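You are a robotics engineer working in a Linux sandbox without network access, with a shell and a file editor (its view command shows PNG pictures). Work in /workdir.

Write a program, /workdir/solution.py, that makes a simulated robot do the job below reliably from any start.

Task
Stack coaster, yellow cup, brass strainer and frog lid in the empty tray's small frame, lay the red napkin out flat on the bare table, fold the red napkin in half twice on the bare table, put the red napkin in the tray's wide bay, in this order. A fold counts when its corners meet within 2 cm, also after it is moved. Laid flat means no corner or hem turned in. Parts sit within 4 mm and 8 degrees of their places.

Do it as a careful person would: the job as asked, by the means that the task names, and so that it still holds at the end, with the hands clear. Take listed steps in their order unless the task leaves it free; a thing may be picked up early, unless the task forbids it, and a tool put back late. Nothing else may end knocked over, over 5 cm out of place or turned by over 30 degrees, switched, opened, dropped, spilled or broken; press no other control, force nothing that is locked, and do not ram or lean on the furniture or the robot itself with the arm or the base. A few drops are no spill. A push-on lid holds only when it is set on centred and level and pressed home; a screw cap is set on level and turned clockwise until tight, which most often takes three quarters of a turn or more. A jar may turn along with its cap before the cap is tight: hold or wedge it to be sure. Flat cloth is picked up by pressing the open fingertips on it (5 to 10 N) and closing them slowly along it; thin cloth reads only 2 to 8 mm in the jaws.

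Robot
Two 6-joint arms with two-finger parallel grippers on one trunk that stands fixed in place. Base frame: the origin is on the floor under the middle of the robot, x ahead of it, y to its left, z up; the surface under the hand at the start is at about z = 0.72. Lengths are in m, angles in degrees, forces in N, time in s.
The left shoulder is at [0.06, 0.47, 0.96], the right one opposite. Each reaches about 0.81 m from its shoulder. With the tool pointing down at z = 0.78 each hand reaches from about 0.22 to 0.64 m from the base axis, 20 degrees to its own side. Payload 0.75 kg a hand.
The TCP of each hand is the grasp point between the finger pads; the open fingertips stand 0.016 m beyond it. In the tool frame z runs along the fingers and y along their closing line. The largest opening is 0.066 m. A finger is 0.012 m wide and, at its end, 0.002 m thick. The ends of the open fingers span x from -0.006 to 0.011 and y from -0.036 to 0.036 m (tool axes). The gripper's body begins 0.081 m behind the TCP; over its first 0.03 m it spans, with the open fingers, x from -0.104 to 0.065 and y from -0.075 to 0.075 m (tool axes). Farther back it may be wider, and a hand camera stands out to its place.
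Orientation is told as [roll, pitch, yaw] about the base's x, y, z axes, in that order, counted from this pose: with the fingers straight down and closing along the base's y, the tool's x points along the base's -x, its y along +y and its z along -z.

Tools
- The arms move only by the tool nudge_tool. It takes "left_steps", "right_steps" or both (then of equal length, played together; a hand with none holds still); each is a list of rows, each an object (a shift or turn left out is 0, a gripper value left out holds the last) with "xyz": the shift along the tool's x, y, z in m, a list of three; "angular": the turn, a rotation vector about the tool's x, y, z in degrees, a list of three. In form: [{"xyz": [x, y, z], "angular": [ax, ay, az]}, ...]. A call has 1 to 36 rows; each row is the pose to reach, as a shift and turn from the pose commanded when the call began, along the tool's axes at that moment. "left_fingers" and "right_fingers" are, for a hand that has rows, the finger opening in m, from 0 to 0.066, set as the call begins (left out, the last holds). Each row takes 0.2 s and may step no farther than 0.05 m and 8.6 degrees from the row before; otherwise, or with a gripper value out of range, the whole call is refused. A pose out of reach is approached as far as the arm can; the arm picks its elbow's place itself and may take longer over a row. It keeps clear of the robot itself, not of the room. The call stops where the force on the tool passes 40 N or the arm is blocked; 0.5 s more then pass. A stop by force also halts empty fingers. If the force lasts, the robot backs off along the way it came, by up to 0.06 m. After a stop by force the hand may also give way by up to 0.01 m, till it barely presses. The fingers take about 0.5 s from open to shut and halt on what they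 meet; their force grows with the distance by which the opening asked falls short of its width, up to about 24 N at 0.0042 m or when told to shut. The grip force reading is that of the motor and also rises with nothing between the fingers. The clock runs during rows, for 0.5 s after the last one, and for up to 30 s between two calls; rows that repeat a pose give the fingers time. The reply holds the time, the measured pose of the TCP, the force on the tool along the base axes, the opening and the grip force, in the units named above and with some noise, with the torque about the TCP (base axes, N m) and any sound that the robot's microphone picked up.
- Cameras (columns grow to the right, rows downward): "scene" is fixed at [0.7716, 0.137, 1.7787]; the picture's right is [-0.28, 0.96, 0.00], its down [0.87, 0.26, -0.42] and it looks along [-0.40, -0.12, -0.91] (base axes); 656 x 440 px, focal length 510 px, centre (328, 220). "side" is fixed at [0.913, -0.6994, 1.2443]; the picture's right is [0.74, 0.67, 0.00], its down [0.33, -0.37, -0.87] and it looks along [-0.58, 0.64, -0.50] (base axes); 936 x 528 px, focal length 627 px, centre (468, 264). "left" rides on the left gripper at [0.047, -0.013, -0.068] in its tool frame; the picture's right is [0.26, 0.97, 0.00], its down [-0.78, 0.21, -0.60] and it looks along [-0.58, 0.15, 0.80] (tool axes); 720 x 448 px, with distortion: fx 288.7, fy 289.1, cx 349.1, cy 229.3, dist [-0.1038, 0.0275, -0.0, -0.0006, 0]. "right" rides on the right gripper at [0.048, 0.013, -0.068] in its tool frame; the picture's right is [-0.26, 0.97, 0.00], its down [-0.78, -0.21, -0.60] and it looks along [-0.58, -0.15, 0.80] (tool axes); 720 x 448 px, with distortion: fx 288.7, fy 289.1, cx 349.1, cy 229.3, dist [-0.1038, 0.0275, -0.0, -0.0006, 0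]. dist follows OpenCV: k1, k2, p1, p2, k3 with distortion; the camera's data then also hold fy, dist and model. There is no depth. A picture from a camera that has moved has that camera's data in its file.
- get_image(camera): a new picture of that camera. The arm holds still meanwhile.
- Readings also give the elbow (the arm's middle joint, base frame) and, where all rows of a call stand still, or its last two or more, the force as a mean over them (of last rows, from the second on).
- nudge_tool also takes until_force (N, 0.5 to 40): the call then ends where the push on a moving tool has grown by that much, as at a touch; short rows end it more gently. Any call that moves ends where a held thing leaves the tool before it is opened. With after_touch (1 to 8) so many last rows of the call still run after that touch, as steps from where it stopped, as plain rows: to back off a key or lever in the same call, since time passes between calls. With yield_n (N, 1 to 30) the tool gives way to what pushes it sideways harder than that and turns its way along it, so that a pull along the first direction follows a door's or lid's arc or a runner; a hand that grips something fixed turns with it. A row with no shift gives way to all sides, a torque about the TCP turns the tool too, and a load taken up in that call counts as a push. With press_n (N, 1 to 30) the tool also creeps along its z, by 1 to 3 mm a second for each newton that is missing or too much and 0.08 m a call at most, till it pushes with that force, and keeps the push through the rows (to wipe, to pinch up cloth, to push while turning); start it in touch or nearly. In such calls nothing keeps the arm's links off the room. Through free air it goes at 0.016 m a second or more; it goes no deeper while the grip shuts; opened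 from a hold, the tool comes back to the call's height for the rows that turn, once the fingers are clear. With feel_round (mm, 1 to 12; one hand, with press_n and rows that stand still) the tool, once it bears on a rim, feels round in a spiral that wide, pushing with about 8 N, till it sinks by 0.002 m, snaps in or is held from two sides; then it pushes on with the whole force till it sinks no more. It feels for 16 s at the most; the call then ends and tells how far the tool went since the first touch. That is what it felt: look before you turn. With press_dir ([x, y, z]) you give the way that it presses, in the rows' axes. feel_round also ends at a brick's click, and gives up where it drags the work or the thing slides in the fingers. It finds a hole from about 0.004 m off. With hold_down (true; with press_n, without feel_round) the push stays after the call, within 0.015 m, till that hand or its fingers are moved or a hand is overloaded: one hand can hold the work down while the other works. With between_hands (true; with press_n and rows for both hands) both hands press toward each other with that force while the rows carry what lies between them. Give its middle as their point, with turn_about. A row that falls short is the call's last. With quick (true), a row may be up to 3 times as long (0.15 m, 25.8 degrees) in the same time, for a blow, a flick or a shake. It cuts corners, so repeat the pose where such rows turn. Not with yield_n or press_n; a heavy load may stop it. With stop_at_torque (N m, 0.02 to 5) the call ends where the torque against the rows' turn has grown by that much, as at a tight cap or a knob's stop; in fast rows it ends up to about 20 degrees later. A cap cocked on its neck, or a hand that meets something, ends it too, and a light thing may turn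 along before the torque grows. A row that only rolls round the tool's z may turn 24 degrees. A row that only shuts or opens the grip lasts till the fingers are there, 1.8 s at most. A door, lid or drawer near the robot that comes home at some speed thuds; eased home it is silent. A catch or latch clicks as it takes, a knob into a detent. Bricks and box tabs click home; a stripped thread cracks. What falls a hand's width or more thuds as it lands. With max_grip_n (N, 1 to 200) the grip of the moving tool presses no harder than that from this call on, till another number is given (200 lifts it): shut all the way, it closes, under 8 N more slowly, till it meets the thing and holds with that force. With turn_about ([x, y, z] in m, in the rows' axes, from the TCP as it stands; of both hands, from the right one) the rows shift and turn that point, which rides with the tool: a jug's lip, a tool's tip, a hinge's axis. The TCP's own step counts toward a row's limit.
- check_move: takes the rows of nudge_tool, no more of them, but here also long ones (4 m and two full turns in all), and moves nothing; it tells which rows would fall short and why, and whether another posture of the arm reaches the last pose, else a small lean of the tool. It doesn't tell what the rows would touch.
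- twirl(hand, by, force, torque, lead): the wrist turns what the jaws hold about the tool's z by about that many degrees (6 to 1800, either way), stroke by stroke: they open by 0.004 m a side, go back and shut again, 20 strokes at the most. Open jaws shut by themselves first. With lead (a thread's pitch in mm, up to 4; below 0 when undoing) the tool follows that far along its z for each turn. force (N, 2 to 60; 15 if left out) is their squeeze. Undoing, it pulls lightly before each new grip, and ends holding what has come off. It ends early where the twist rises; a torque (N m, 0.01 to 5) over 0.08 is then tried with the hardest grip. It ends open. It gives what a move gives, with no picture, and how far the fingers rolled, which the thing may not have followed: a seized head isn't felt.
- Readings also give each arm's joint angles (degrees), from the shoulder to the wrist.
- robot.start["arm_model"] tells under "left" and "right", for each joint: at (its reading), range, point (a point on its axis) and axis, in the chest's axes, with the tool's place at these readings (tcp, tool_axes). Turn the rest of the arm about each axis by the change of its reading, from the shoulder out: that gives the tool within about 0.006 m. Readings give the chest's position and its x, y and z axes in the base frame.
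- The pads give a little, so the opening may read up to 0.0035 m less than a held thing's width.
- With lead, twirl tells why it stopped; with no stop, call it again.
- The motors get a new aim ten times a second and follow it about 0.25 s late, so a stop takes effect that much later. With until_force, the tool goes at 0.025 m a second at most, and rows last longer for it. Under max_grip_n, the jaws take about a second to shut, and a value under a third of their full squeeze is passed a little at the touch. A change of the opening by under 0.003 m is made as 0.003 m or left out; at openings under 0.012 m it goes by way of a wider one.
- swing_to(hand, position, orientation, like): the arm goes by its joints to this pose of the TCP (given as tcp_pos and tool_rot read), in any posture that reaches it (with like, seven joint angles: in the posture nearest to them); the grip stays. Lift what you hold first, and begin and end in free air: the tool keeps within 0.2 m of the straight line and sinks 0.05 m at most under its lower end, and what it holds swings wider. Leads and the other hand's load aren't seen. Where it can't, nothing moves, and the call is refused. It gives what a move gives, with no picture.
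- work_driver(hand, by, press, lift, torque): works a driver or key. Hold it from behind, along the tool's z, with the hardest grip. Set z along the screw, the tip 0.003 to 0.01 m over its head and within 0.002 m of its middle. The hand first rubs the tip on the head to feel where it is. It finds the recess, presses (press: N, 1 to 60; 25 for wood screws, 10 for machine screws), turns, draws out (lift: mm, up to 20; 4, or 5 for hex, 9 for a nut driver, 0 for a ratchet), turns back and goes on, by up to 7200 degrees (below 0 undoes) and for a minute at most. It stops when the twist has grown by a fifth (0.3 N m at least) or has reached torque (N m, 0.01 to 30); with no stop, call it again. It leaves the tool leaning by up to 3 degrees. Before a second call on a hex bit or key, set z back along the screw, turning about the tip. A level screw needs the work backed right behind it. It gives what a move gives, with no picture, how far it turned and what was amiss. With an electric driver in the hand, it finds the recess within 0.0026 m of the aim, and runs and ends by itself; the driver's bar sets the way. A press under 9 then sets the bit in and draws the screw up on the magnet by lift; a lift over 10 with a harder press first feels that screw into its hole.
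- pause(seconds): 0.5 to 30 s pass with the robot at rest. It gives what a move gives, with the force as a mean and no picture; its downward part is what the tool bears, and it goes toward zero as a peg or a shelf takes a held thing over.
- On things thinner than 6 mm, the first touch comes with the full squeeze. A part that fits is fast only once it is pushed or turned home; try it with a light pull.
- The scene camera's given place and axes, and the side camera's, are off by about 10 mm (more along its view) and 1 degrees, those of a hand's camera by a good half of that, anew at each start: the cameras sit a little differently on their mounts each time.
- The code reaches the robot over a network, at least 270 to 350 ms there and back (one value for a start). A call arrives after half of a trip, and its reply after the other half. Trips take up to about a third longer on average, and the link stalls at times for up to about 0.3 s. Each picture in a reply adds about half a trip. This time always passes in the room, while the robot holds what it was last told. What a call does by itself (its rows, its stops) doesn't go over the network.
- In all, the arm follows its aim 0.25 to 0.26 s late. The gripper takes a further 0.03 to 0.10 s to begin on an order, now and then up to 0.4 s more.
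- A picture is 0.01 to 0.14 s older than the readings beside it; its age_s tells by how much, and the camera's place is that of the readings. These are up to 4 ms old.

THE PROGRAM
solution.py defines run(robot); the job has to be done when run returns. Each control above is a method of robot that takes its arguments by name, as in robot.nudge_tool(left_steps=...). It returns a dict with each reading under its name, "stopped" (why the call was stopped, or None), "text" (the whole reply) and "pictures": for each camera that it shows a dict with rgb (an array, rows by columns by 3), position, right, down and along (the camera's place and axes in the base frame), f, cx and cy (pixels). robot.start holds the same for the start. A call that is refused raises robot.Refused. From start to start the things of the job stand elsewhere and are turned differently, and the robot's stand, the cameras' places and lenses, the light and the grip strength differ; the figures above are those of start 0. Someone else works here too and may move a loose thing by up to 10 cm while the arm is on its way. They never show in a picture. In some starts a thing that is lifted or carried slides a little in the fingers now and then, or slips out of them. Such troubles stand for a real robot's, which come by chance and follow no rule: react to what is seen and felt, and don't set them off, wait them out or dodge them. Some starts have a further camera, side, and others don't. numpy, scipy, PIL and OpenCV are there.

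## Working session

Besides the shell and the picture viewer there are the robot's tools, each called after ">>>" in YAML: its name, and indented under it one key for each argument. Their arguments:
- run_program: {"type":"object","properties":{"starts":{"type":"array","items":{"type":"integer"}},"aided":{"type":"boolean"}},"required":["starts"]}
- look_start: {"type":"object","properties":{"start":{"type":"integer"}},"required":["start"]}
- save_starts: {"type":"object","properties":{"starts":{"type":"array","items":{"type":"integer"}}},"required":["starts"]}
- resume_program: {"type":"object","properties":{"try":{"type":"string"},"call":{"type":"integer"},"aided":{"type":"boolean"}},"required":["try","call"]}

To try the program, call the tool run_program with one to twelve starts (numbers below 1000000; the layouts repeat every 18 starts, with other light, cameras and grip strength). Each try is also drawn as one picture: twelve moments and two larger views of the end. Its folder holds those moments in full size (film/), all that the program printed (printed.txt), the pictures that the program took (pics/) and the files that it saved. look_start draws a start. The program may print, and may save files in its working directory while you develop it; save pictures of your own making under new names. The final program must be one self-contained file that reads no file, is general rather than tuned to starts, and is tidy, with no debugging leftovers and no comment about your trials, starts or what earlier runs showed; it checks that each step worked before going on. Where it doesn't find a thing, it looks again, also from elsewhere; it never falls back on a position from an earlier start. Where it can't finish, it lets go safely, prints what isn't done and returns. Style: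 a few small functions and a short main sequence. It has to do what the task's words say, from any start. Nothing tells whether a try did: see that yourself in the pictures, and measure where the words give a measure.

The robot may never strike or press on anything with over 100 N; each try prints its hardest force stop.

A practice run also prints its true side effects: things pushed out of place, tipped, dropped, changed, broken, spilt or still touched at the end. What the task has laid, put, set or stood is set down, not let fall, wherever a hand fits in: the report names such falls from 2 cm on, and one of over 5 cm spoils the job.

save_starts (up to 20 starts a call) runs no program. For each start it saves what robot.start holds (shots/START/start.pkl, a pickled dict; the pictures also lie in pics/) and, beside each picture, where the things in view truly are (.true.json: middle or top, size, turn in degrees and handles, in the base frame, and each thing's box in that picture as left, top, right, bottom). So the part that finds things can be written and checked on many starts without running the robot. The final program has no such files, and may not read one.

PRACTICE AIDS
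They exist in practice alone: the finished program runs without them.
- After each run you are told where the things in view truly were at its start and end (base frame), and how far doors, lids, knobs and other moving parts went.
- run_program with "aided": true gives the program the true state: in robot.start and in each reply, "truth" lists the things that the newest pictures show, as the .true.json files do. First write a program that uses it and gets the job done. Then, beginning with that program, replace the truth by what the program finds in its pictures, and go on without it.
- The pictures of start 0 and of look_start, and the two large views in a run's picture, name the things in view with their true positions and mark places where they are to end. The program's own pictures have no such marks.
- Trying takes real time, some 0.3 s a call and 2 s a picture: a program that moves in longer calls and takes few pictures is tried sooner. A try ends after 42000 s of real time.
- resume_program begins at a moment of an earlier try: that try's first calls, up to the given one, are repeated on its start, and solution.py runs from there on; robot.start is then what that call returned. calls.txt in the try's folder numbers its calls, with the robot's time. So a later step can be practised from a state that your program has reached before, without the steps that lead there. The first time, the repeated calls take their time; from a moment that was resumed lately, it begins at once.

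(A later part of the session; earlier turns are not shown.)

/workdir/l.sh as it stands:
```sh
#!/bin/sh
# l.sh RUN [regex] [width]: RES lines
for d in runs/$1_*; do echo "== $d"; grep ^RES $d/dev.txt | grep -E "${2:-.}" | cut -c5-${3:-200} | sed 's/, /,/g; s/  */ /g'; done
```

>>> run_program:
  starts: [126,127,128,130,131,133,135,137,138,139,142,143]
  aided: true

```text
start 126: the program ran to its end; ended at 672 s after 329 calls; force stops 1, the hardest at 42 N; side effects: none; picture: runs/213_start126/film.png
truly, at the start (base frame, m): wooden coaster middle [0.597, 0.286, 0.728], turned 164.0 degrees; yellow guest cup middle [0.587, 0.156, 0.745], turned 103.0 degrees; brass strainer middle [0.428, 0.124, 0.736], turned 94.0 degrees; frog lid middle [0.366, 0.035, 0.737], turned -45.0 degrees; red napkin middle [0.399, -0.296, 0.738], its own corners [[0.318, -0.228, 0.749], [0.323, -0.365, 0.748], [0.481, -0.365, 0.725], [0.466, -0.215, 0.73]], 31% lying open; bare table top [0.493, 0.04, 0.72], turned -90.0 degrees; tray's wide bay top [0.385, 0.364, 0.726], turned -90.0 degrees; guest tray middle [0.385, 0.32, 0.728], turned -90.0 degrees; bamboo dish middle [0.401, -0.297, 0.731], turned -86.0 degrees; spare wooden slat middle [0.692, 0.385, 0.886], turned -90.0 degrees; white tea cup middle [0.702, 0.458, 0.872], turned 145.0 degrees
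truly, at the end (base frame, m): wooden coaster middle [0.385, 0.225, 0.734], turned -90.0 degrees; yellow guest cup middle [0.384, 0.225, 0.765], turned 67.0 degrees; brass strainer middle [0.384, 0.224, 0.784], turned 100.0 degrees; frog lid middle [0.384, 0.223, 0.811], turned 13.0 degrees; red napkin middle [0.381, -0.024, 0.724], its own corners [[0.534, 0.095, 0.721], [0.49, -0.172, 0.721], [0.29, -0.143, 0.722], [0.291, 0.121, 0.734]], 80% lying open; bare table top [0.493, 0.04, 0.72], turned -90.0 degrees; tray's wide bay top [0.385, 0.364, 0.726], turned -90.0 degrees; bamboo dish middle [0.402, -0.297, 0.731], turned -86.0 degrees; guest tray middle [0.385, 0.32, 0.728], turned -90.0 degrees

start 127: the program ran to its end; ended at 584 s after 295 calls; force stops 0; side effects: none; picture: runs/213_start127/film.png
truly, at the start (base frame, m): wooden coaster middle [0.575, 0.3, 0.728], turned -81.0 degrees; yellow guest cup middle [0.564, 0.192, 0.745], turned -87.0 degrees; brass strainer middle [0.48, 0.098, 0.736], turned -136.0 degrees; frog lid middle [0.374, 0.106, 0.737], turned -177.0 degrees; red napkin middle [0.407, -0.265, 0.738], its own corners [[0.317, -0.209, 0.749], [0.343, -0.345, 0.748], [0.499, -0.321, 0.725], [0.462, -0.175, 0.73]], 31% lying open; bare table top [0.493, 0.04, 0.72], turned -90.0 degrees; tray's wide bay top [0.385, 0.364, 0.726], turned -90.0 degrees; guest tray middle [0.385, 0.32, 0.728], turned -90.0 degrees; bamboo dish middle [0.41, -0.265, 0.731], turned -77.0 degrees; spare wooden slat middle [0.692, 0.385, 0.886], turned -90.0 degrees; white tea cup middle [0.702, 0.458, 0.872], turned 145.0 degrees
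truly, at the end (base frame, m): wooden coaster middle [0.386, 0.225, 0.734], turned 90.0 degrees; yellow guest cup middle [0.385, 0.225, 0.765], turned -93.0 degrees; brass strainer middle [0.384, 0.225, 0.784], turned -132.0 degrees; frog lid middle [0.385, 0.224, 0.811], turned -133.0 degrees; red napkin middle [0.38, -0.009, 0.727], its own corners [[0.285, 0.13, 0.735], [0.266, -0.088, 0.725], [0.467, -0.17, 0.722], [0.498, 0.097, 0.725]], 69% lying open; bare table top [0.493, 0.04, 0.72], turned -90.0 degrees; tray's wide bay top [0.385, 0.364, 0.726], turned -90.0 degrees; guest tray middle [0.385, 0.32, 0.728], turned -90.0 degrees; bamboo dish middle [0.41, -0.265, 0.731], turned -77.0 degrees
truly, parts that move: tea scale tare button slides from 0 (shut) to 2 (open) mm: -0 at the start, -0 to -0 on the way, -0 at the end

start 128: the program ran to its end; ended at 661 s after 316 calls; force stops 0; side effects: none; picture: runs/213_start128/film.png
truly, at the start (base frame, m): wooden coaster middle [0.743, 0.305, 0.728], turned 52.0 degrees; yellow guest cup middle [0.667, 0.168, 0.745], turned 4.0 degrees; brass strainer middle [0.491, 0.064, 0.736], turned -88.0 degrees; frog lid middle [0.484, 0.175, 0.737], turned -159.0 degrees; red napkin middle [0.527, -0.272, 0.738], its own corners [[0.443, -0.208, 0.749], [0.455, -0.345, 0.748], [0.613, -0.337, 0.725], [0.591, -0.188, 0.73]], 31% lying open; bare table top [0.593, 0.09, 0.72], turned -90.0 degrees; tray's wide bay top [0.485, 0.414, 0.726], turned -90.0 degrees; bamboo dish middle [0.53, -0.273, 0.731], turned -83.0 degrees
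truly, at the end (base frame, m): wooden coaster middle [0.485, 0.273, 0.734], turned 90.0 degrees; yellow guest cup middle [0.487, 0.273, 0.765], turned -25.0 degrees; brass strainer middle [0.487, 0.274, 0.784], turned -69.0 degrees; frog lid middle [0.486, 0.273, 0.811], turned 151.0 degrees; red napkin middle [0.482, 0.022, 0.727], its own corners [[0.372, 0.166, 0.722], [0.401, -0.047, 0.721], [0.565, -0.143, 0.721], [0.611, 0.128, 0.725]], 70% lying open; bare table top [0.593, 0.09, 0.72], turned -90.0 degrees; tray's wide bay top [0.486, 0.411, 0.726], turned -90.0 degrees; bamboo dish middle [0.53, -0.273, 0.731], turned -83.0 degrees; moss-glazed tasting cup middle [0.899, 0.019, 0.754], turned 150.0 degrees; black tasting cup middle [0.924, -0.08, 0.756], turned 125.0 degrees; tea serving jug middle [0.913, -0.219, 0.764], turned -130.0 degrees; box lid middle [0.72, -0.48, 0.806], turned -85.0 degrees; gift box middle [0.72, -0.48, 0.768], turned -85.0 degrees; wooden tea tray middle [0.915, 0.065, 0.73], turned -91.0 degrees; guest tray middle [0.486, 0.367, 0.728], turned -90.0 degrees

start 130: the program ran to its end; ended at 678 s after 339 calls; force stops 0; side effects: none; picture: runs/213_start130/film.png
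truly, at the start (base frame, m): wooden coaster middle [0.579, 0.25, 0.728], turned 118.0 degrees; yellow guest cup middle [0.596, 0.135, 0.745], turned -98.0 degrees; brass strainer middle [0.511, 0.093, 0.736], turned 33.0 degrees; frog lid middle [0.367, -0.012, 0.737], turned 26.0 degrees; red napkin middle [0.424, -0.329, 0.738], its own corners [[0.364, -0.242, 0.749], [0.333, -0.376, 0.748], [0.486, -0.417, 0.725], [0.511, -0.268, 0.73]], 31% lying open; bare table top [0.493, 0.04, 0.72], turned -90.0 degrees; tray's wide bay top [0.385, 0.364, 0.726], turned -90.0 degrees; guest tray middle [0.385, 0.32, 0.728], turned -90.0 degrees; bamboo dish middle [0.427, -0.33, 0.731], turned -101.0 degrees; spare wooden slat middle [0.692, 0.385, 0.886], turned -90.0 degrees
truly, at the end (base frame, m): wooden coaster middle [0.386, 0.222, 0.734], turned 91.0 degrees; yellow guest cup middle [0.386, 0.223, 0.765], turned -133.0 degrees; brass strainer middle [0.386, 0.222, 0.784], turned 37.0 degrees; frog lid middle [0.386, 0.221, 0.811], turned 76.0 degrees; red napkin middle [0.399, -0.017, 0.723], its own corners [[0.547, -0.148, 0.722], [0.524, 0.107, 0.721], [0.256, 0.097, 0.729], [0.284, -0.143, 0.721]], 92% lying open; bare table top [0.493, 0.04, 0.72], turned -90.0 degrees; tray's wide bay top [0.386, 0.361, 0.726], turned -90.0 degrees; guest tray middle [0.386, 0.317, 0.728], turned -90.0 degrees; bamboo dish middle [0.427, -0.33, 0.731], turned -101.0 degrees
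truly, parts that move: tea scale tare button slides from 0 (shut) to 2 (open) mm: -0 at the start, -0 to -0 on the way, -0 at the end

start 131: the program ran to its end; ended at 641 s after 332 calls; force stops 0; side effects: none; picture: runs/213_start131/film.png
truly, at the start (base frame, m): wooden coaster middle [0.535, 0.364, 0.728], turned 6.0 degrees; yellow guest cup middle [0.655, 0.22, 0.745], turned 102.0 degrees; brass strainer middle [0.438, 0.171, 0.736], turned 28.0 degrees; frog lid middle [0.332, 0.219, 0.737], turned -62.0 degrees; red napkin middle [0.416, -0.261, 0.738], its own corners [[0.35, -0.178, 0.749], [0.328, -0.314, 0.748], [0.483, -0.345, 0.725], [0.498, -0.195, 0.73]], 31% lying open; bare table top [0.493, 0.14, 0.72], turned -90.0 degrees; tray's wide bay top [0.385, 0.464, 0.726], turned -90.0 degrees; guest tray middle [0.385, 0.42, 0.728], turned -90.0 degrees; bamboo dish middle [0.419, -0.262, 0.731], turned -97.0 degrees; spare wooden slat middle [0.692, 0.485, 0.886], turned -90.0 degrees; white tea cup middle [0.702, 0.558, 0.872], turned 145.0 degrees
truly, at the end (base frame, m): wooden coaster middle [0.385, 0.32, 0.734], turned 90.0 degrees; yellow guest cup middle [0.384, 0.32, 0.765], turned 59.0 degrees; brass strainer middle [0.386, 0.32, 0.784], turned 68.0 degrees; frog lid middle [0.386, 0.32, 0.811], turned 9.0 degrees; red napkin middle [0.339, -0.036, 0.725], its own corners [[0.289, 0.148, 0.723], [0.268, -0.126, 0.721], [0.297, -0.206, 0.722], [0.5, -0.02, 0.727]], 64% lying open; bare table top [0.493, 0.14, 0.72], turned -90.0 degrees; tray's wide bay top [0.386, 0.459, 0.726], turned -90.0 degrees; bamboo dish middle [0.417, -0.268, 0.731], turned -94.0 degrees; guest tray middle [0.386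, 0.415, 0.728], turned -90.0 degrees; box lid middle [0.62, -0.43, 0.806], turned -85.0 degrees; gift box middle [0.62, -0.43, 0.768], turned -85.0 degrees
truly, parts that move: tea scale tare button slides from 0 (shut) to 2 (open) mm: -0 at the start, -0 to -0 on the way, -0 at the end

start 133: the program ran to its end; ended at 590 s after 288 calls; force stops 0; side effects: none; picture: runs/213_start133/film.png
truly, at the start (base frame, m): wooden coaster middle [0.594, 0.277, 0.728], turned -64.0 degrees; yellow guest cup middle [0.617, 0.148, 0.745], turned 167.0 degrees; brass strainer middle [0.501, 0.061, 0.736], turned 85.0 degrees; frog lid middle [0.324, 0.02, 0.737], turned 76.0 degrees; red napkin middle [0.499, -0.266, 0.738], its own corners [[0.482, -0.162, 0.749], [0.396, -0.269, 0.748], [0.516, -0.373, 0.725], [0.603, -0.25, 0.73]], 31% lying open; bare table top [0.493, 0.04, 0.72], turned -90.0 degrees; tray's wide bay top [0.385, 0.364, 0.726], turned -90.0 degrees; guest tray middle [0.385, 0.32, 0.728], turned -90.0 degrees; spare wooden slat middle [0.692, 0.385, 0.886], turned -90.0 degrees; bamboo dish middle [0.5, -0.269, 0.731], turned -127.0 degrees; white tea cup middle [0.702, 0.458, 0.872], turned 145.0 degrees
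truly, at the end (base frame, m): wooden coaster middle [0.387, 0.225, 0.734], turned 91.0 degrees; yellow guest cup middle [0.386, 0.224, 0.765], turned 117.0 degrees; brass strainer middle [0.387, 0.224, 0.784], turned 90.0 degrees; frog lid middle [0.386, 0.224, 0.811], turned 148.0 degrees; red napkin middle [0.332, -0.018, 0.735], its own corners [[0.265, -0.077, 0.721], [0.311, -0.074, 0.723], [0.48, 0.033, 0.721], [0.307, 0.09, 0.721]], 40% lying open; bare table top [0.493, 0.04, 0.72], turned -90.0 degrees; tray's wide bay top [0.385, 0.364, 0.726], turned -90.0 degrees; guest tray middle [0.386, 0.32, 0.728], turned -90.0 degrees; bamboo dish middle [0.5, -0.269, 0.731], turned -127.0 degrees
truly, parts that move: tea scale tare button slides from 0 (shut) to 2 (open) mm: -0 at the start, -0 to -0 on the way, -0 at the end

start 135: the program ran to its end; ended at 962 s after 483 calls; force stops 0; side effects: none; picture: runs/213_start135/film.png
truly, at the start (base frame, m): wooden coaster middle [0.688, 0.188, 0.728], turned -2.0 degrees; yellow guest cup middle [0.61, -0.067, 0.745], turned -25.0 degrees; brass strainer middle [0.486, -0.085, 0.736], turned -78.0 degrees; frog lid middle [0.357, -0.051, 0.737], turned 148.0 degrees; red napkin middle [0.455, -0.385, 0.738], its own corners [[0.392, -0.301, 0.749], [0.366, -0.436, 0.748], [0.521, -0.471, 0.725], [0.539, -0.322, 0.73]], 32% lying open; bare table top [0.493, -0.06, 0.72], turned -90.0 degrees; tray's wide bay top [0.385, 0.264, 0.726], turned -90.0 degrees; bamboo dish middle [0.458, -0.387, 0.731], turned -98.0 degrees; box lid middle [0.62, -0.63, 0.806], turned -85.0 degrees; guest tray middle [0.385, 0.22, 0.728], turned -90.0 degrees; gift box middle [0.62, -0.63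, 0.768], turned -85.0 degrees; tea serving jug middle [0.813, -0.369, 0.764], turned -130.0 degrees
truly, at the end (base frame, m): wooden coaster middle [0.385, 0.124, 0.734], turned 90.0 degrees; yellow guest cup middle [0.386, 0.123, 0.765], turned -23.0 degrees; brass strainer middle [0.387, 0.124, 0.784], turned -89.0 degrees; frog lid middle [0.387, 0.125, 0.811], turned 122.0 degrees; red napkin middle [0.406, 0.22, 0.74], its own corners [[0.394, 0.28, 0.727], [0.455, 0.263, 0.734], [0.454, 0.302, 0.727], [0.445, 0.298, 0.727]], 27% lying open; bare table top [0.493, -0.06, 0.72], turned -90.0 degrees; tray's wide bay top [0.386, 0.264, 0.726], turned -90.0 degrees; guest tray middle [0.386, 0.22, 0.728], turned -90.0 degrees; bamboo dish middle [0.458, -0.387, 0.731], turned -98.0 degrees
truly, parts that move: tea scale tare button slides from 0 (shut) to 2 (open) mm: -0 at the start, -0 to -0 on the way, -0 at the end

start 137: the program ran to its end; ended at 850 s after 467 calls; force stops 0; side effects: none; picture: runs/213_start137/film.png
truly, at the start (base frame, m): wooden coaster middle [0.56, 0.356, 0.728], turned -164.0 degrees; yellow guest cup middle [0.623, 0.19, 0.745], turned 65.0 degrees; brass strainer middle [0.452, 0.204, 0.736], turned 111.0 degrees; frog lid middle [0.376, 0.208, 0.737], turned -87.0 degrees; red napkin middle [0.473, -0.171, 0.738], its own corners [[0.427, -0.076, 0.749], [0.376, -0.204, 0.748], [0.52, -0.268, 0.725], [0.568, -0.125, 0.73]], 31% lying open; bare table top [0.493, 0.14, 0.72], turned -90.0 degrees; tray's wide bay top [0.385, 0.464, 0.726], turned -90.0 degrees; bamboo dish middle [0.475, -0.173, 0.731], turned -110.0 degrees; guest tray middle [0.385, 0.42, 0.728], turned -90.0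 degrees
truly, at the end (base frame, m): wooden coaster middle [0.385, 0.321, 0.734], turned -90.0 degrees; yellow guest cup middle [0.384, 0.321, 0.765], turned 31.0 degrees; brass strainer middle [0.385, 0.321, 0.784], turned 118.0 degrees; frog lid middle [0.384, 0.32, 0.811], turned -62.0 degrees; red napkin middle [0.388, 0.443, 0.734], its own corners [[0.43, 0.53, 0.74], [0.436, 0.522, 0.732], [0.416, 0.528, 0.727], [0.434, 0.501, 0.726]], 26% lying open; bare table top [0.493, 0.14, 0.72], turned -90.0 degrees; tray's wide bay top [0.386, 0.459, 0.726], turned -90.0 degrees; guest tray middle [0.386, 0.415, 0.728], turned -90.0 degrees; bamboo dish middle [0.475, -0.173, 0.731], turned -110.0 degrees
truly, parts that move: tea scale tare button slides from 0 (shut) to 2 (open) mm: -0 at the start, -0 to -0 on the way, -0 at the end

start 138: the program ran to its end; ended at 743 s after 384 calls; force stops 0; side effects: none; picture: runs/213_start138/film.png
truly, at the start (base frame, m): wooden coaster middle [0.642, 0.348, 0.728], turned 148.0 degrees; yellow guest cup middle [0.649, 0.216, 0.745], turned 34.0 degrees; brass strainer middle [0.412, 0.226, 0.736], turned 47.0 degrees; frog lid middle [0.557, 0.168, 0.737], turned 86.0 degrees; red napkin middle [0.606, -0.19, 0.738], its own corners [[0.508, -0.15, 0.749], [0.556, -0.28, 0.748], [0.706, -0.231, 0.725], [0.646, -0.093, 0.73]], 32% lying open; bare table top [0.593, 0.14, 0.72], turned -90.0 degrees; tray's wide bay top [0.485, 0.464, 0.726], turned -90.0 degrees; guest tray middle [0.485, 0.42, 0.728], turned -90.0 degrees; bamboo dish middle [0.609, -0.19, 0.731], turned -68.0 degrees
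truly, at the end (base frame, m): wooden coaster middle [0.486, 0.326, 0.734], turned -90.0 degrees; yellow guest cup middle [0.486, 0.327, 0.765], turned 15.0 degrees; brass strainer middle [0.485, 0.326, 0.784], turned 61.0 degrees; frog lid middle [0.485, 0.326, 0.811], turned 109.0 degrees; red napkin middle [0.492, 0.455, 0.732], its own corners [[0.557, 0.525, 0.73], [0.55, 0.517, 0.727], [0.554, 0.52, 0.736], [0.556, 0.522, 0.733]], 26% lying open; bare table top [0.593, 0.14, 0.72], turned -90.0 degrees; tray's wide bay top [0.485, 0.464, 0.726], turned -90.0 degrees
truly, parts that move: tea scale tare button slides from 0 (shut) to 2 (open) mm: -0 at the start, -0 to -0 on the way, -0 at the end

start 139: the program ran to its end; ended at 791 s after 431 calls; force stops 0; side effects: none; picture: runs/213_start139/film.png
truly, at the start (base frame, m): wooden coaster middle [0.427, 0.164, 0.728], turned 154.0 degrees; yellow guest cup middle [0.625, 0.213, 0.745], turned 80.0 degrees; brass strainer middle [0.518, 0.205, 0.736], turned 169.0 degrees; frog lid middle [0.614, 0.353, 0.737], turned -107.0 degrees; red napkin middle [0.493, -0.187, 0.738], its own corners [[0.414, -0.117, 0.749], [0.416, -0.255, 0.748], [0.574, -0.259, 0.725], [0.563, -0.109, 0.73]], 31% lying open; bare table top [0.493, 0.14, 0.72], turned -90.0 degrees; tray's wide bay top [0.385, 0.464, 0.726], turned -90.0 degrees; guest tray middle [0.385, 0.42, 0.728], turned -90.0 degrees; spare wooden slat middle [0.692, 0.485, 0.886], turned -90.0 degrees; bamboo dish middle [0.496, -0.188, 0.731], turned -87.0 degrees; white tea cup middle [0.702, 0.558, 0.872], turned 145.0 degrees; white-rimmed tasting cup middle [0.795, 0.253, 0.754], turned -160.0 degrees
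truly, at the end (base frame, m): wooden coaster middle [0.386, 0.325, 0.734], turned -90.0 degrees; yellow guest cup middle [0.387, 0.325, 0.765], turned 37.0 degrees; brass strainer middle [0.388, 0.324, 0.784], turned 175.0 degrees; frog lid middle [0.388, 0.325, 0.811], turned -61.0 degrees; red napkin middle [0.382, 0.407, 0.745], its own corners [[0.471, 0.293, 0.727], [0.453, 0.434, 0.727], [0.428, 0.515, 0.729], [0.401, 0.467, 0.73]], 28% lying open; bare table top [0.493, 0.14, 0.72], turned -90.0 degrees; tray's wide bay top [0.385, 0.464, 0.726], turned -90.0 degrees; guest tray middle [0.385, 0.42, 0.728], turned -90.0 degrees; bamboo dish middle [0.496, -0.188, 0.731], turned -87.0 degrees
truly, parts that move: tea scale tare button slides from 0 (shut) to 2 (open) mm: -0 at the start, -0 to -0 on the way, -0 at the end

start 142: the program ran to its end; ended at 574 s after 288 calls; force stops 0; side effects: none; picture: runs/213_start142/film.png
truly, at the start (base frame, m): wooden coaster middle [0.504, 0.226, 0.728], turned 80.0 degrees; yellow guest cup middle [0.518, -0.031, 0.745], turned -127.0 degrees; brass strainer middle [0.461, 0.059, 0.736], turned -8.0 degrees; frog lid middle [0.292, 0.017, 0.737], turned 68.0 degrees; red napkin middle [0.444, -0.344, 0.738], its own corners [[0.369, -0.27, 0.749], [0.364, -0.408, 0.748], [0.522, -0.419, 0.725], [0.518, -0.268, 0.73]], 31% lying open; bare table top [0.443, -0.01, 0.72], turned -90.0 degrees; tray's wide bay top [0.335, 0.314, 0.726], turned -90.0 degrees; guest tray middle [0.335, 0.27, 0.728], turned -90.0 degrees; bamboo dish middle [0.447, -0.345, 0.731], turned -90.0 degrees; spare wooden slat middle [0.641, 0.335, 0.886], turned -90.0 degrees
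truly, at the end (base frame, m): wooden coaster middle [0.334, 0.175, 0.734], turned 90.0 degrees; yellow guest cup middle [0.334, 0.176, 0.765], turned -156.0 degrees; brass strainer middle [0.334, 0.177, 0.784], turned -7.0 degrees; frog lid middle [0.334, 0.176, 0.811], turned 122.0 degrees; red napkin middle [0.396, -0.066, 0.724], its own corners [[0.272, 0.072, 0.731], [0.278, -0.186, 0.721], [0.521, -0.209, 0.723], [0.52, 0.057, 0.744]], 90% lying open; bare table top [0.443, -0.01, 0.72], turned -90.0 degrees; tray's wide bay top [0.335, 0.314, 0.726], turned -90.0 degrees; guest tray middle [0.335, 0.27, 0.728], turned -90.0 degrees; bamboo dish middle [0.447, -0.345, 0.731], turned -90.0 degrees
truly, parts that move: tea scale tare button slides from 0 (shut) to 2 (open) mm: -0 at the start, -0 to -0 on the way, -0 at the end

start 143: the program ran to its end; ended at 603 s after 322 calls; force stops 0; side effects: none; picture: runs/213_start143/film.png
truly, at the start (base frame, m): wooden coaster middle [0.534, 0.303, 0.728], turned 107.0 degrees; yellow guest cup middle [0.534, 0.176, 0.745], turned 163.0 degrees; brass strainer middle [0.458, 0.067, 0.736], turned 55.0 degrees; frog lid middle [0.287, 0.162, 0.737], turned -83.0 degrees; red napkin middle [0.323, -0.311, 0.738], its own corners [[0.264, -0.223, 0.749], [0.231, -0.357, 0.748], [0.383, -0.4, 0.725], [0.41, -0.252, 0.73]], 31% lying open; bare table top [0.443, 0.09, 0.72], turned -90.0 degrees; tray's wide bay top [0.335, 0.414, 0.726], turned -90.0 degrees; spare wooden slat middle [0.641, 0.435, 0.886], turned -90.0 degrees; guest tray middle [0.335, 0.37, 0.728], turned -90.0 degrees; white tea cup middle [0.652, 0.508, 0.872], turned 145.0 degrees; bamboo dish middle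 [0.326, -0.312, 0.731], turned -102.0 degrees; two-frog rock figurine middle [0.731, 0.473, 0.823], turned -90.0 degrees; white-rimmed tasting cup middle [0.745, 0.203, 0.754], turned -160.0 degrees; frog tomato figurine middle [0.725, 0.546, 0.873], turned -143.0 degrees
truly, at the end (base frame, m): wooden coaster middle [0.335, 0.275, 0.734], turned 90.0 degrees; yellow guest cup middle [0.336, 0.273, 0.765], turned 161.0 degrees; brass strainer middle [0.336, 0.275, 0.784], turned 66.0 degrees; frog lid middle [0.336, 0.274, 0.811], turned -36.0 degrees; red napkin middle [0.34, 0.413, 0.735], its own corners [[0.399, 0.485, 0.727], [0.4, 0.474, 0.727], [0.403, 0.471, 0.734], [0.403, 0.476, 0.728]], 24% lying open; bare table top [0.443, 0.09, 0.72], turned -90.0 degrees; tray's wide bay top [0.335, 0.414, 0.726], turned -90.0 degrees; bamboo dish middle [0.326, -0.312, 0.731], turned -102.0 degrees; guest tray middle [0.335, 0.37, 0.728], turned -90.0 degrees
truly, parts that move: tea scale tare button slides from 0 (shut) to 2 (open) mm: -0 at the start, -0 to -0 on the way, -0 at the end
```

```bash
cd /workdir; ./l.sh 213 'RES (P|final|laid|F1|F2|STOW|Trouble|Error|state)|spread|taken' 170
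```

```text
== runs/213_start126
P {'lay': 8,'pics': 0,'tilt': 8}
final [([0,-1,0],0),([-1,-1,0],0),([-1,-2,0],0),([-1,-3,1],0)]
state stacked 179
 spread [115. 125. 243. 163.] [238. 179.] [14,1,1,7] (0.38,0.766) 0.0875728559659942 [0.0024,0.0016]
 spread [124. 159. 240. 227.] [255. 134.] [13,1,8,7] (0.39,0.771) 0.121 [0.0022,0.0014]
 spread [128. 165. 233. 224.] [266. 126.] [11,1,8,6] (0.41,0.77) 0.121 [0.002,0.0018]
 spread [172. 145. 234. 131.] [273. 90.] [1,0,8,5] (0.33,0.757) 0.121 [0.0025,0.0017]
 spread [265. 219. 262. 247.] [349. 354.] [1,1,9,16] (0.75,0.756) 0.121 [0.0017,0.0016]
 spread [271. 209. 262. 251.] [350. 354.] [1,1,7,12] (0.74,0.754) 0.121 [0.0017,0.0016]
Trouble the napkin does not lie flat
== runs/213_start127
P {'lay': 8,'pics': 0,'tilt': 8}
final [([1,-1,0],0),([0,-1,0],0),([-1,-1,0],0),([0,-2,1],0)]
state stacked 171
 spread [277. 266. 247. 274.] [384. 368.] [4,13,13,8] (0.87,0.745) 0.121 [0.0005,0.0018]
 spread [242. 222. 272. 229.] [350. 333.] [30,6,4,6] (0.78,0.751) 0.121 [0.0021,0.0016]
Trouble the napkin does not lie flat
== runs/213_start128
P {'lay': 8,'pics': 0,'tilt': 5}
final [([-1,0,0],0),([1,0,0],0),([1,1,0],0),([0,0,1],0)]
state stacked 169
 spread [262. 255. 262. 82.] [303. 295.] [23,18,1,5] (0.61,0.779) 0.121 [0.0018,0.002]
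 spread [261. 255. 278. 185.] [343. 349.] [7,26,1,5] (0.75,0.756) 0.121 [0.002,0.0014]
 spread [263. 254. 278. 187.] [347. 348.] [9,24,1,6] (0.76,0.757) 0.121 [0.002,0.0014]
 spread [258. 256. 278. 215.] [361. 351.] [23,20,1,6] (0.78,0.751) 0.121 [0.0022,0.0018]
 spread [259. 255. 279. 230.] [368. 355.] [18,19,1,5] (0.8,0.749) 0.121 [0.0022,0.0018]
Trouble the napkin does not lie flat
== runs/213_start130
P {'lay': 8,'pics': 0,'tilt': 5}
final [([0,-1,0],0),([0,0,0],0),([0,-1,0],0),([0,-2,1],0)]
state stacked 174
 spread [271. 254. 262. 271.] [380. 368.] [6,20,26,2] (0.92,0.747) 0.121 [0.0,0.0018]
 spread [230. 250. 274. 210.] [345. 335.] [25,0,6,2] (0.82,0.756) 0.121 [0.0022,0.0016]
 spread [233. 258. 272. 226.] [355. 343.] [26,0,5,2] (0.84,0.755) 0.121 [0.0022,0.0016]
 spread [139. 233. 261. 228.] [311. 287.] [7,5,5,16] (0.68,0.78) 0.121 [0.0018,0.0022]
 spread [245. 235. 233. 220.] [347. 312.] [1,1,12,12] (0.78,0.757) 0.121 [0.0016,0.0018]
 spread [258. 240. 233. 247.] [368. 322.] [2,1,11,9] (0.83,0.755) 0.121 [0.0016,0.0018]
Trouble the napkin does not lie flat
== runs/213_start131
P {'lay': 8,'pics': 0,'tilt': 8}
final [([-1,-1,0],0),([-2,-1,0],0),([0,-1,0],0),([0,-1,1],0)]
state stacked 200
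 spread [262. 93. 255. 261.] [329. 270.] [20,11,2,7] (0.58,0.754) 0.121 [0.0019,0.0016]
 spread [266. 79. 262. 260.] [329. 266.] [24,6,1,7] (0.54,0.758) 0.121 [0.0014,0.0022]
 spread [262. 82. 267. 261.] [323. 277.] [12,8,1,7] (0.55,0.759) 0.121 [0.0016,0.0032]
Trouble the napkin does not lie flat
== runs/213_start133
P {'lay': 8,'pics': 0,'tilt': 5}
final [([1,-1,0],0),([0,-2,0],0),([1,-2,0],0),([0,-2,1],0)]
state stacked 142
 spread [182. 39. 239. 160.] [219. 222.] [13,1,1,5] (0.39,0.766) 0.0887169383661383 [0.0031,0.0028]
 spread [ 95. 149. 249. 178.] [227. 219.] [34,4,1,24] (0.42,0.784) 0.085 [0.0017,0.0028]
 spread [ 39. 199. 231. 210.] [237. 201.] [2,4,1,9] (0.39,0.783) 0.10282985749205661 [0.0014,0.0022]
Trouble the napkin does not lie flat
== runs/213_start135
P {'lay': 8,'pics': 0,'tilt': 5}
final [([0,-1,0],0),([1,-3,0],0),([2,-2,0],0),([2,-1,1],0)]
state stacked 265
 spread [242. 259. 257. 272.] [379. 349.] [3,24,11,1] (0.83,0.747) 0.121 [0.0027,0.0019]
laid [1,2,3,0] [259,255,267,271] [358,384] [16,1,1,3] (0.9,0.739)
state laid 306
F1 False T-B left [-14,33,1] right [17,36,-2]
state t1 346
 taken True [0.0019,0.0019] [[-10,3,-3],[-19,1,-30]] [30,21,94,34]
F2 True 3D 42 xy 42 [[20,-21,1],[1,12,2],[-17,0,6],[-5,10,3]]
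state t2 394
 taken True [0.0019,0.0027] [[-43,26,22],[-25,49,-3],[-10,-1,-20],[-25,2,-32]] [40,26,89,35]
 taken True [0.0019,0.0019] [[-83,-37,65],[-88,-12,37],[-17,-1,-8],[-30,5,-11]] [36,23,83,23]
STOW 3D 63 xy 63 [[18,-23,14],[-43,-6,7],[8,12,7],[17,16,7]] box [-52,-108] [103,38] (0.27,0.763)
== runs/213_start137
P {'lay': 8,'pics': 0,'tilt': 8}
final [([-1,0,0],0),([-2,0,0],0),([-1,0,0],0),([-2,-1,1],0)]
state stacked 154
 spread [207. 9. 248. 206.] [216. 242.] [30,1,1,2] (0.47,0.751) 0.09510081251396474 [0.0018,0.0033]
 spread [184. 183. 256. 242.] [350. 233.] [34,1,1,21] (0.81,0.754) 0.121 [0.0015,0.0021]
 spread [244. 278. 265. 246.] [354. 375.] [31,1,1,16] (0.9,0.751) 0.121 [0.0015,0.0021]
laid [3,0,1,2] [249,232,252,278] [356,357] [11,23,1,1] (0.94,0.743)
state laid 262
F1 True T-B left [-3,30,0] right [3,23,6]
state t1 372
 taken True [0.0018,0.0021] [[-14,4,-15],[-14,0,-34]] [30,17,116,32]
F2 True 3D 39 xy 35 [[-9,-18,0],[-13,12,1],[11,-4,10],[11,11,17]]
state t2 419
 taken True [0.0027,0.0021] [[-9,1,-2],[1,3,-34],[-19,1,-26],[-15,-3,-42]] [36,26,101,35]
STOW 3D 32 xy 32 [[5,-19,6],[-13,8,7],[7,2,12],[1,10,20]] box [-71,-91] [80,71] (0.26,0.756)
== runs/213_start138
P {'lay': 8,'pics': 0,'tilt': 5}
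final [([1,0,0],0),([1,1,0],0),([0,0,0],0),([0,0,1],0)]
state stacked 170
 spread [269. 259. 252. 245.] [380. 344.] [7,10,34,1] (0.85,0.754) 0.121 [0.0018,0.0018]
laid [1,2,3,0] [276,248,266,255] [355,384] [1,9,1,7] (0.88,0.739)
state laid 250
F1 True T-B left [12,9,6] right [10,16,0]
state t1 290
 taken True [0.0021,0.0021] [[-13,3,-23],[-14,1,-30]] [28,16,95,28]
F2 True 3D 18 xy 17 [[-10,-6,1],[2,1,2],[2,5,5],[6,2,6]]
state t2 337
 taken True [0.0028,0.0024] [[-24,5,-9],[-33,5,-15],[-34,-3,-18],[-29,-11,-17]] [34,25,99,30]
STOW 3D 11 xy 10 [[-4,-4,7],[3,4,10],[2,1,13],[0,-1,16]] box [-68,-82] [72,68] (0.26,0.751)
== runs/213_start139
P {'lay': 8,'pics': 0,'tilt': 5}
final [([1,-1,0],0),([2,-1,0],0),([3,-2,0],0),([3,-1,1],0)]
state stacked 150
 spread [268. 248. 237. 274.] [361. 364.] [3,18,39,6] (0.87,0.759) 0.121 [0.0001,0.0022]
laid [1,2,3,0] [272,265,254,275] [371,382] [6,20,6,3] (0.9,0.74)
state laid 198
F1 True T-B left [7,11,2] right [10,12,6]
state t1 308
 taken True [0.002,0.0015] [[19,10,-28],[-9,-1,-34]] [30,19,92,34]
F2 True 3D 126 xy 126 [[27,-1,1],[32,5,2],[-93,-1,3],[33,-4,5]]
state t2 355
 taken True [0.0015,0.0022] [[-64,9,23],[-73,10,20],[94,23,-32],[-61,3,26]] [36,27,105,26]
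 taken True [0.0014,0.002] [[-73,1,39],[-82,0,36],[123,23,-29],[-16,-1,-21]] [36,27,112,26]
STOW 3D 226 xy 226 [[15,7,7],[33,-134,7],[-37,40,10],[-10,88,9]] box [-86,-173] [86,51] (0.28,0.78)
Trouble the napkin has come unfolded
== runs/213_start142
P {'lay': 8,'pics': 0,'tilt': 8}
final [([-1,-1,0],0),([-1,0,0],0),([-1,1,0],0),([-1,0,1],0)]
state stacked 133
 spread [275. 262. 244. 267.] [381. 360.] [5,11,12,22] (0.9,0.742) 0.121 [0.0013,0.0019]
 spread [275. 265. 244. 261.] [382. 356.] [5,10,8,28] (0.9,0.748) 0.121 [0.0013,0.0019]
 spread [253. 259. 263. 252.] [373. 353.] [23,20,6,25] (0.9,0.746) 0.121 [0.0015,0.0013]
 spread [258. 258. 263. 254.] [376. 354.] [22,15,7,24] (0.92,0.744) 0.121 [0.0015,0.0013]
 spread [224. 243. 265. 229.] [349. 330.] [24,1,3,24] (0.83,0.755) 0.121 [0.0017,0.0017]
 spread [248. 242. 266. 243.] [368. 338.] [18,1,2,25] (0.85,0.748) 0.121 [0.0017,0.0017]
Trouble the napkin does not lie flat
== runs/213_start143
P {'lay': 8,'pics': 0,'tilt': 8}
final [([0,-1,0],0),([1,-3,0],0),([1,-1,0],0),([1,-2,1],0)]
state stacked 130
 spread [266. 264. 259. 268.] [378. 369.] [15,16,24,3] (0.86,0.746) 0.121 [0.0016,0.0018]
laid [1,2,3,0] [272,266,263,268] [374,382] [4,16,3,15] (0.9,0.738)
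state laid 188
F1 True T-B left [6,6,11] right [11,15,3]
state t1 227
 taken True [0.0018,0.002] [[-14,4,-24],[-10,1,-32]] [29,21,110,31]
F2 True 3D 15 xy 12 [[-7,-5,1],[0,3,2],[3,3,3],[5,0,10]]
state t2 275
 taken True [0.0028,0.0022] [[-26,9,-14],[-30,9,-26],[-33,1,-27],[-30,-10,-22]] [35,25,99,34]
STOW 3D 16 xy 14 [[-1,-3,7],[-2,9,7],[2,-1,8],[2,-6,14]] box [-75,-77] [63,71] (0.24,0.759)
Trouble the napkin has come unfolded
```

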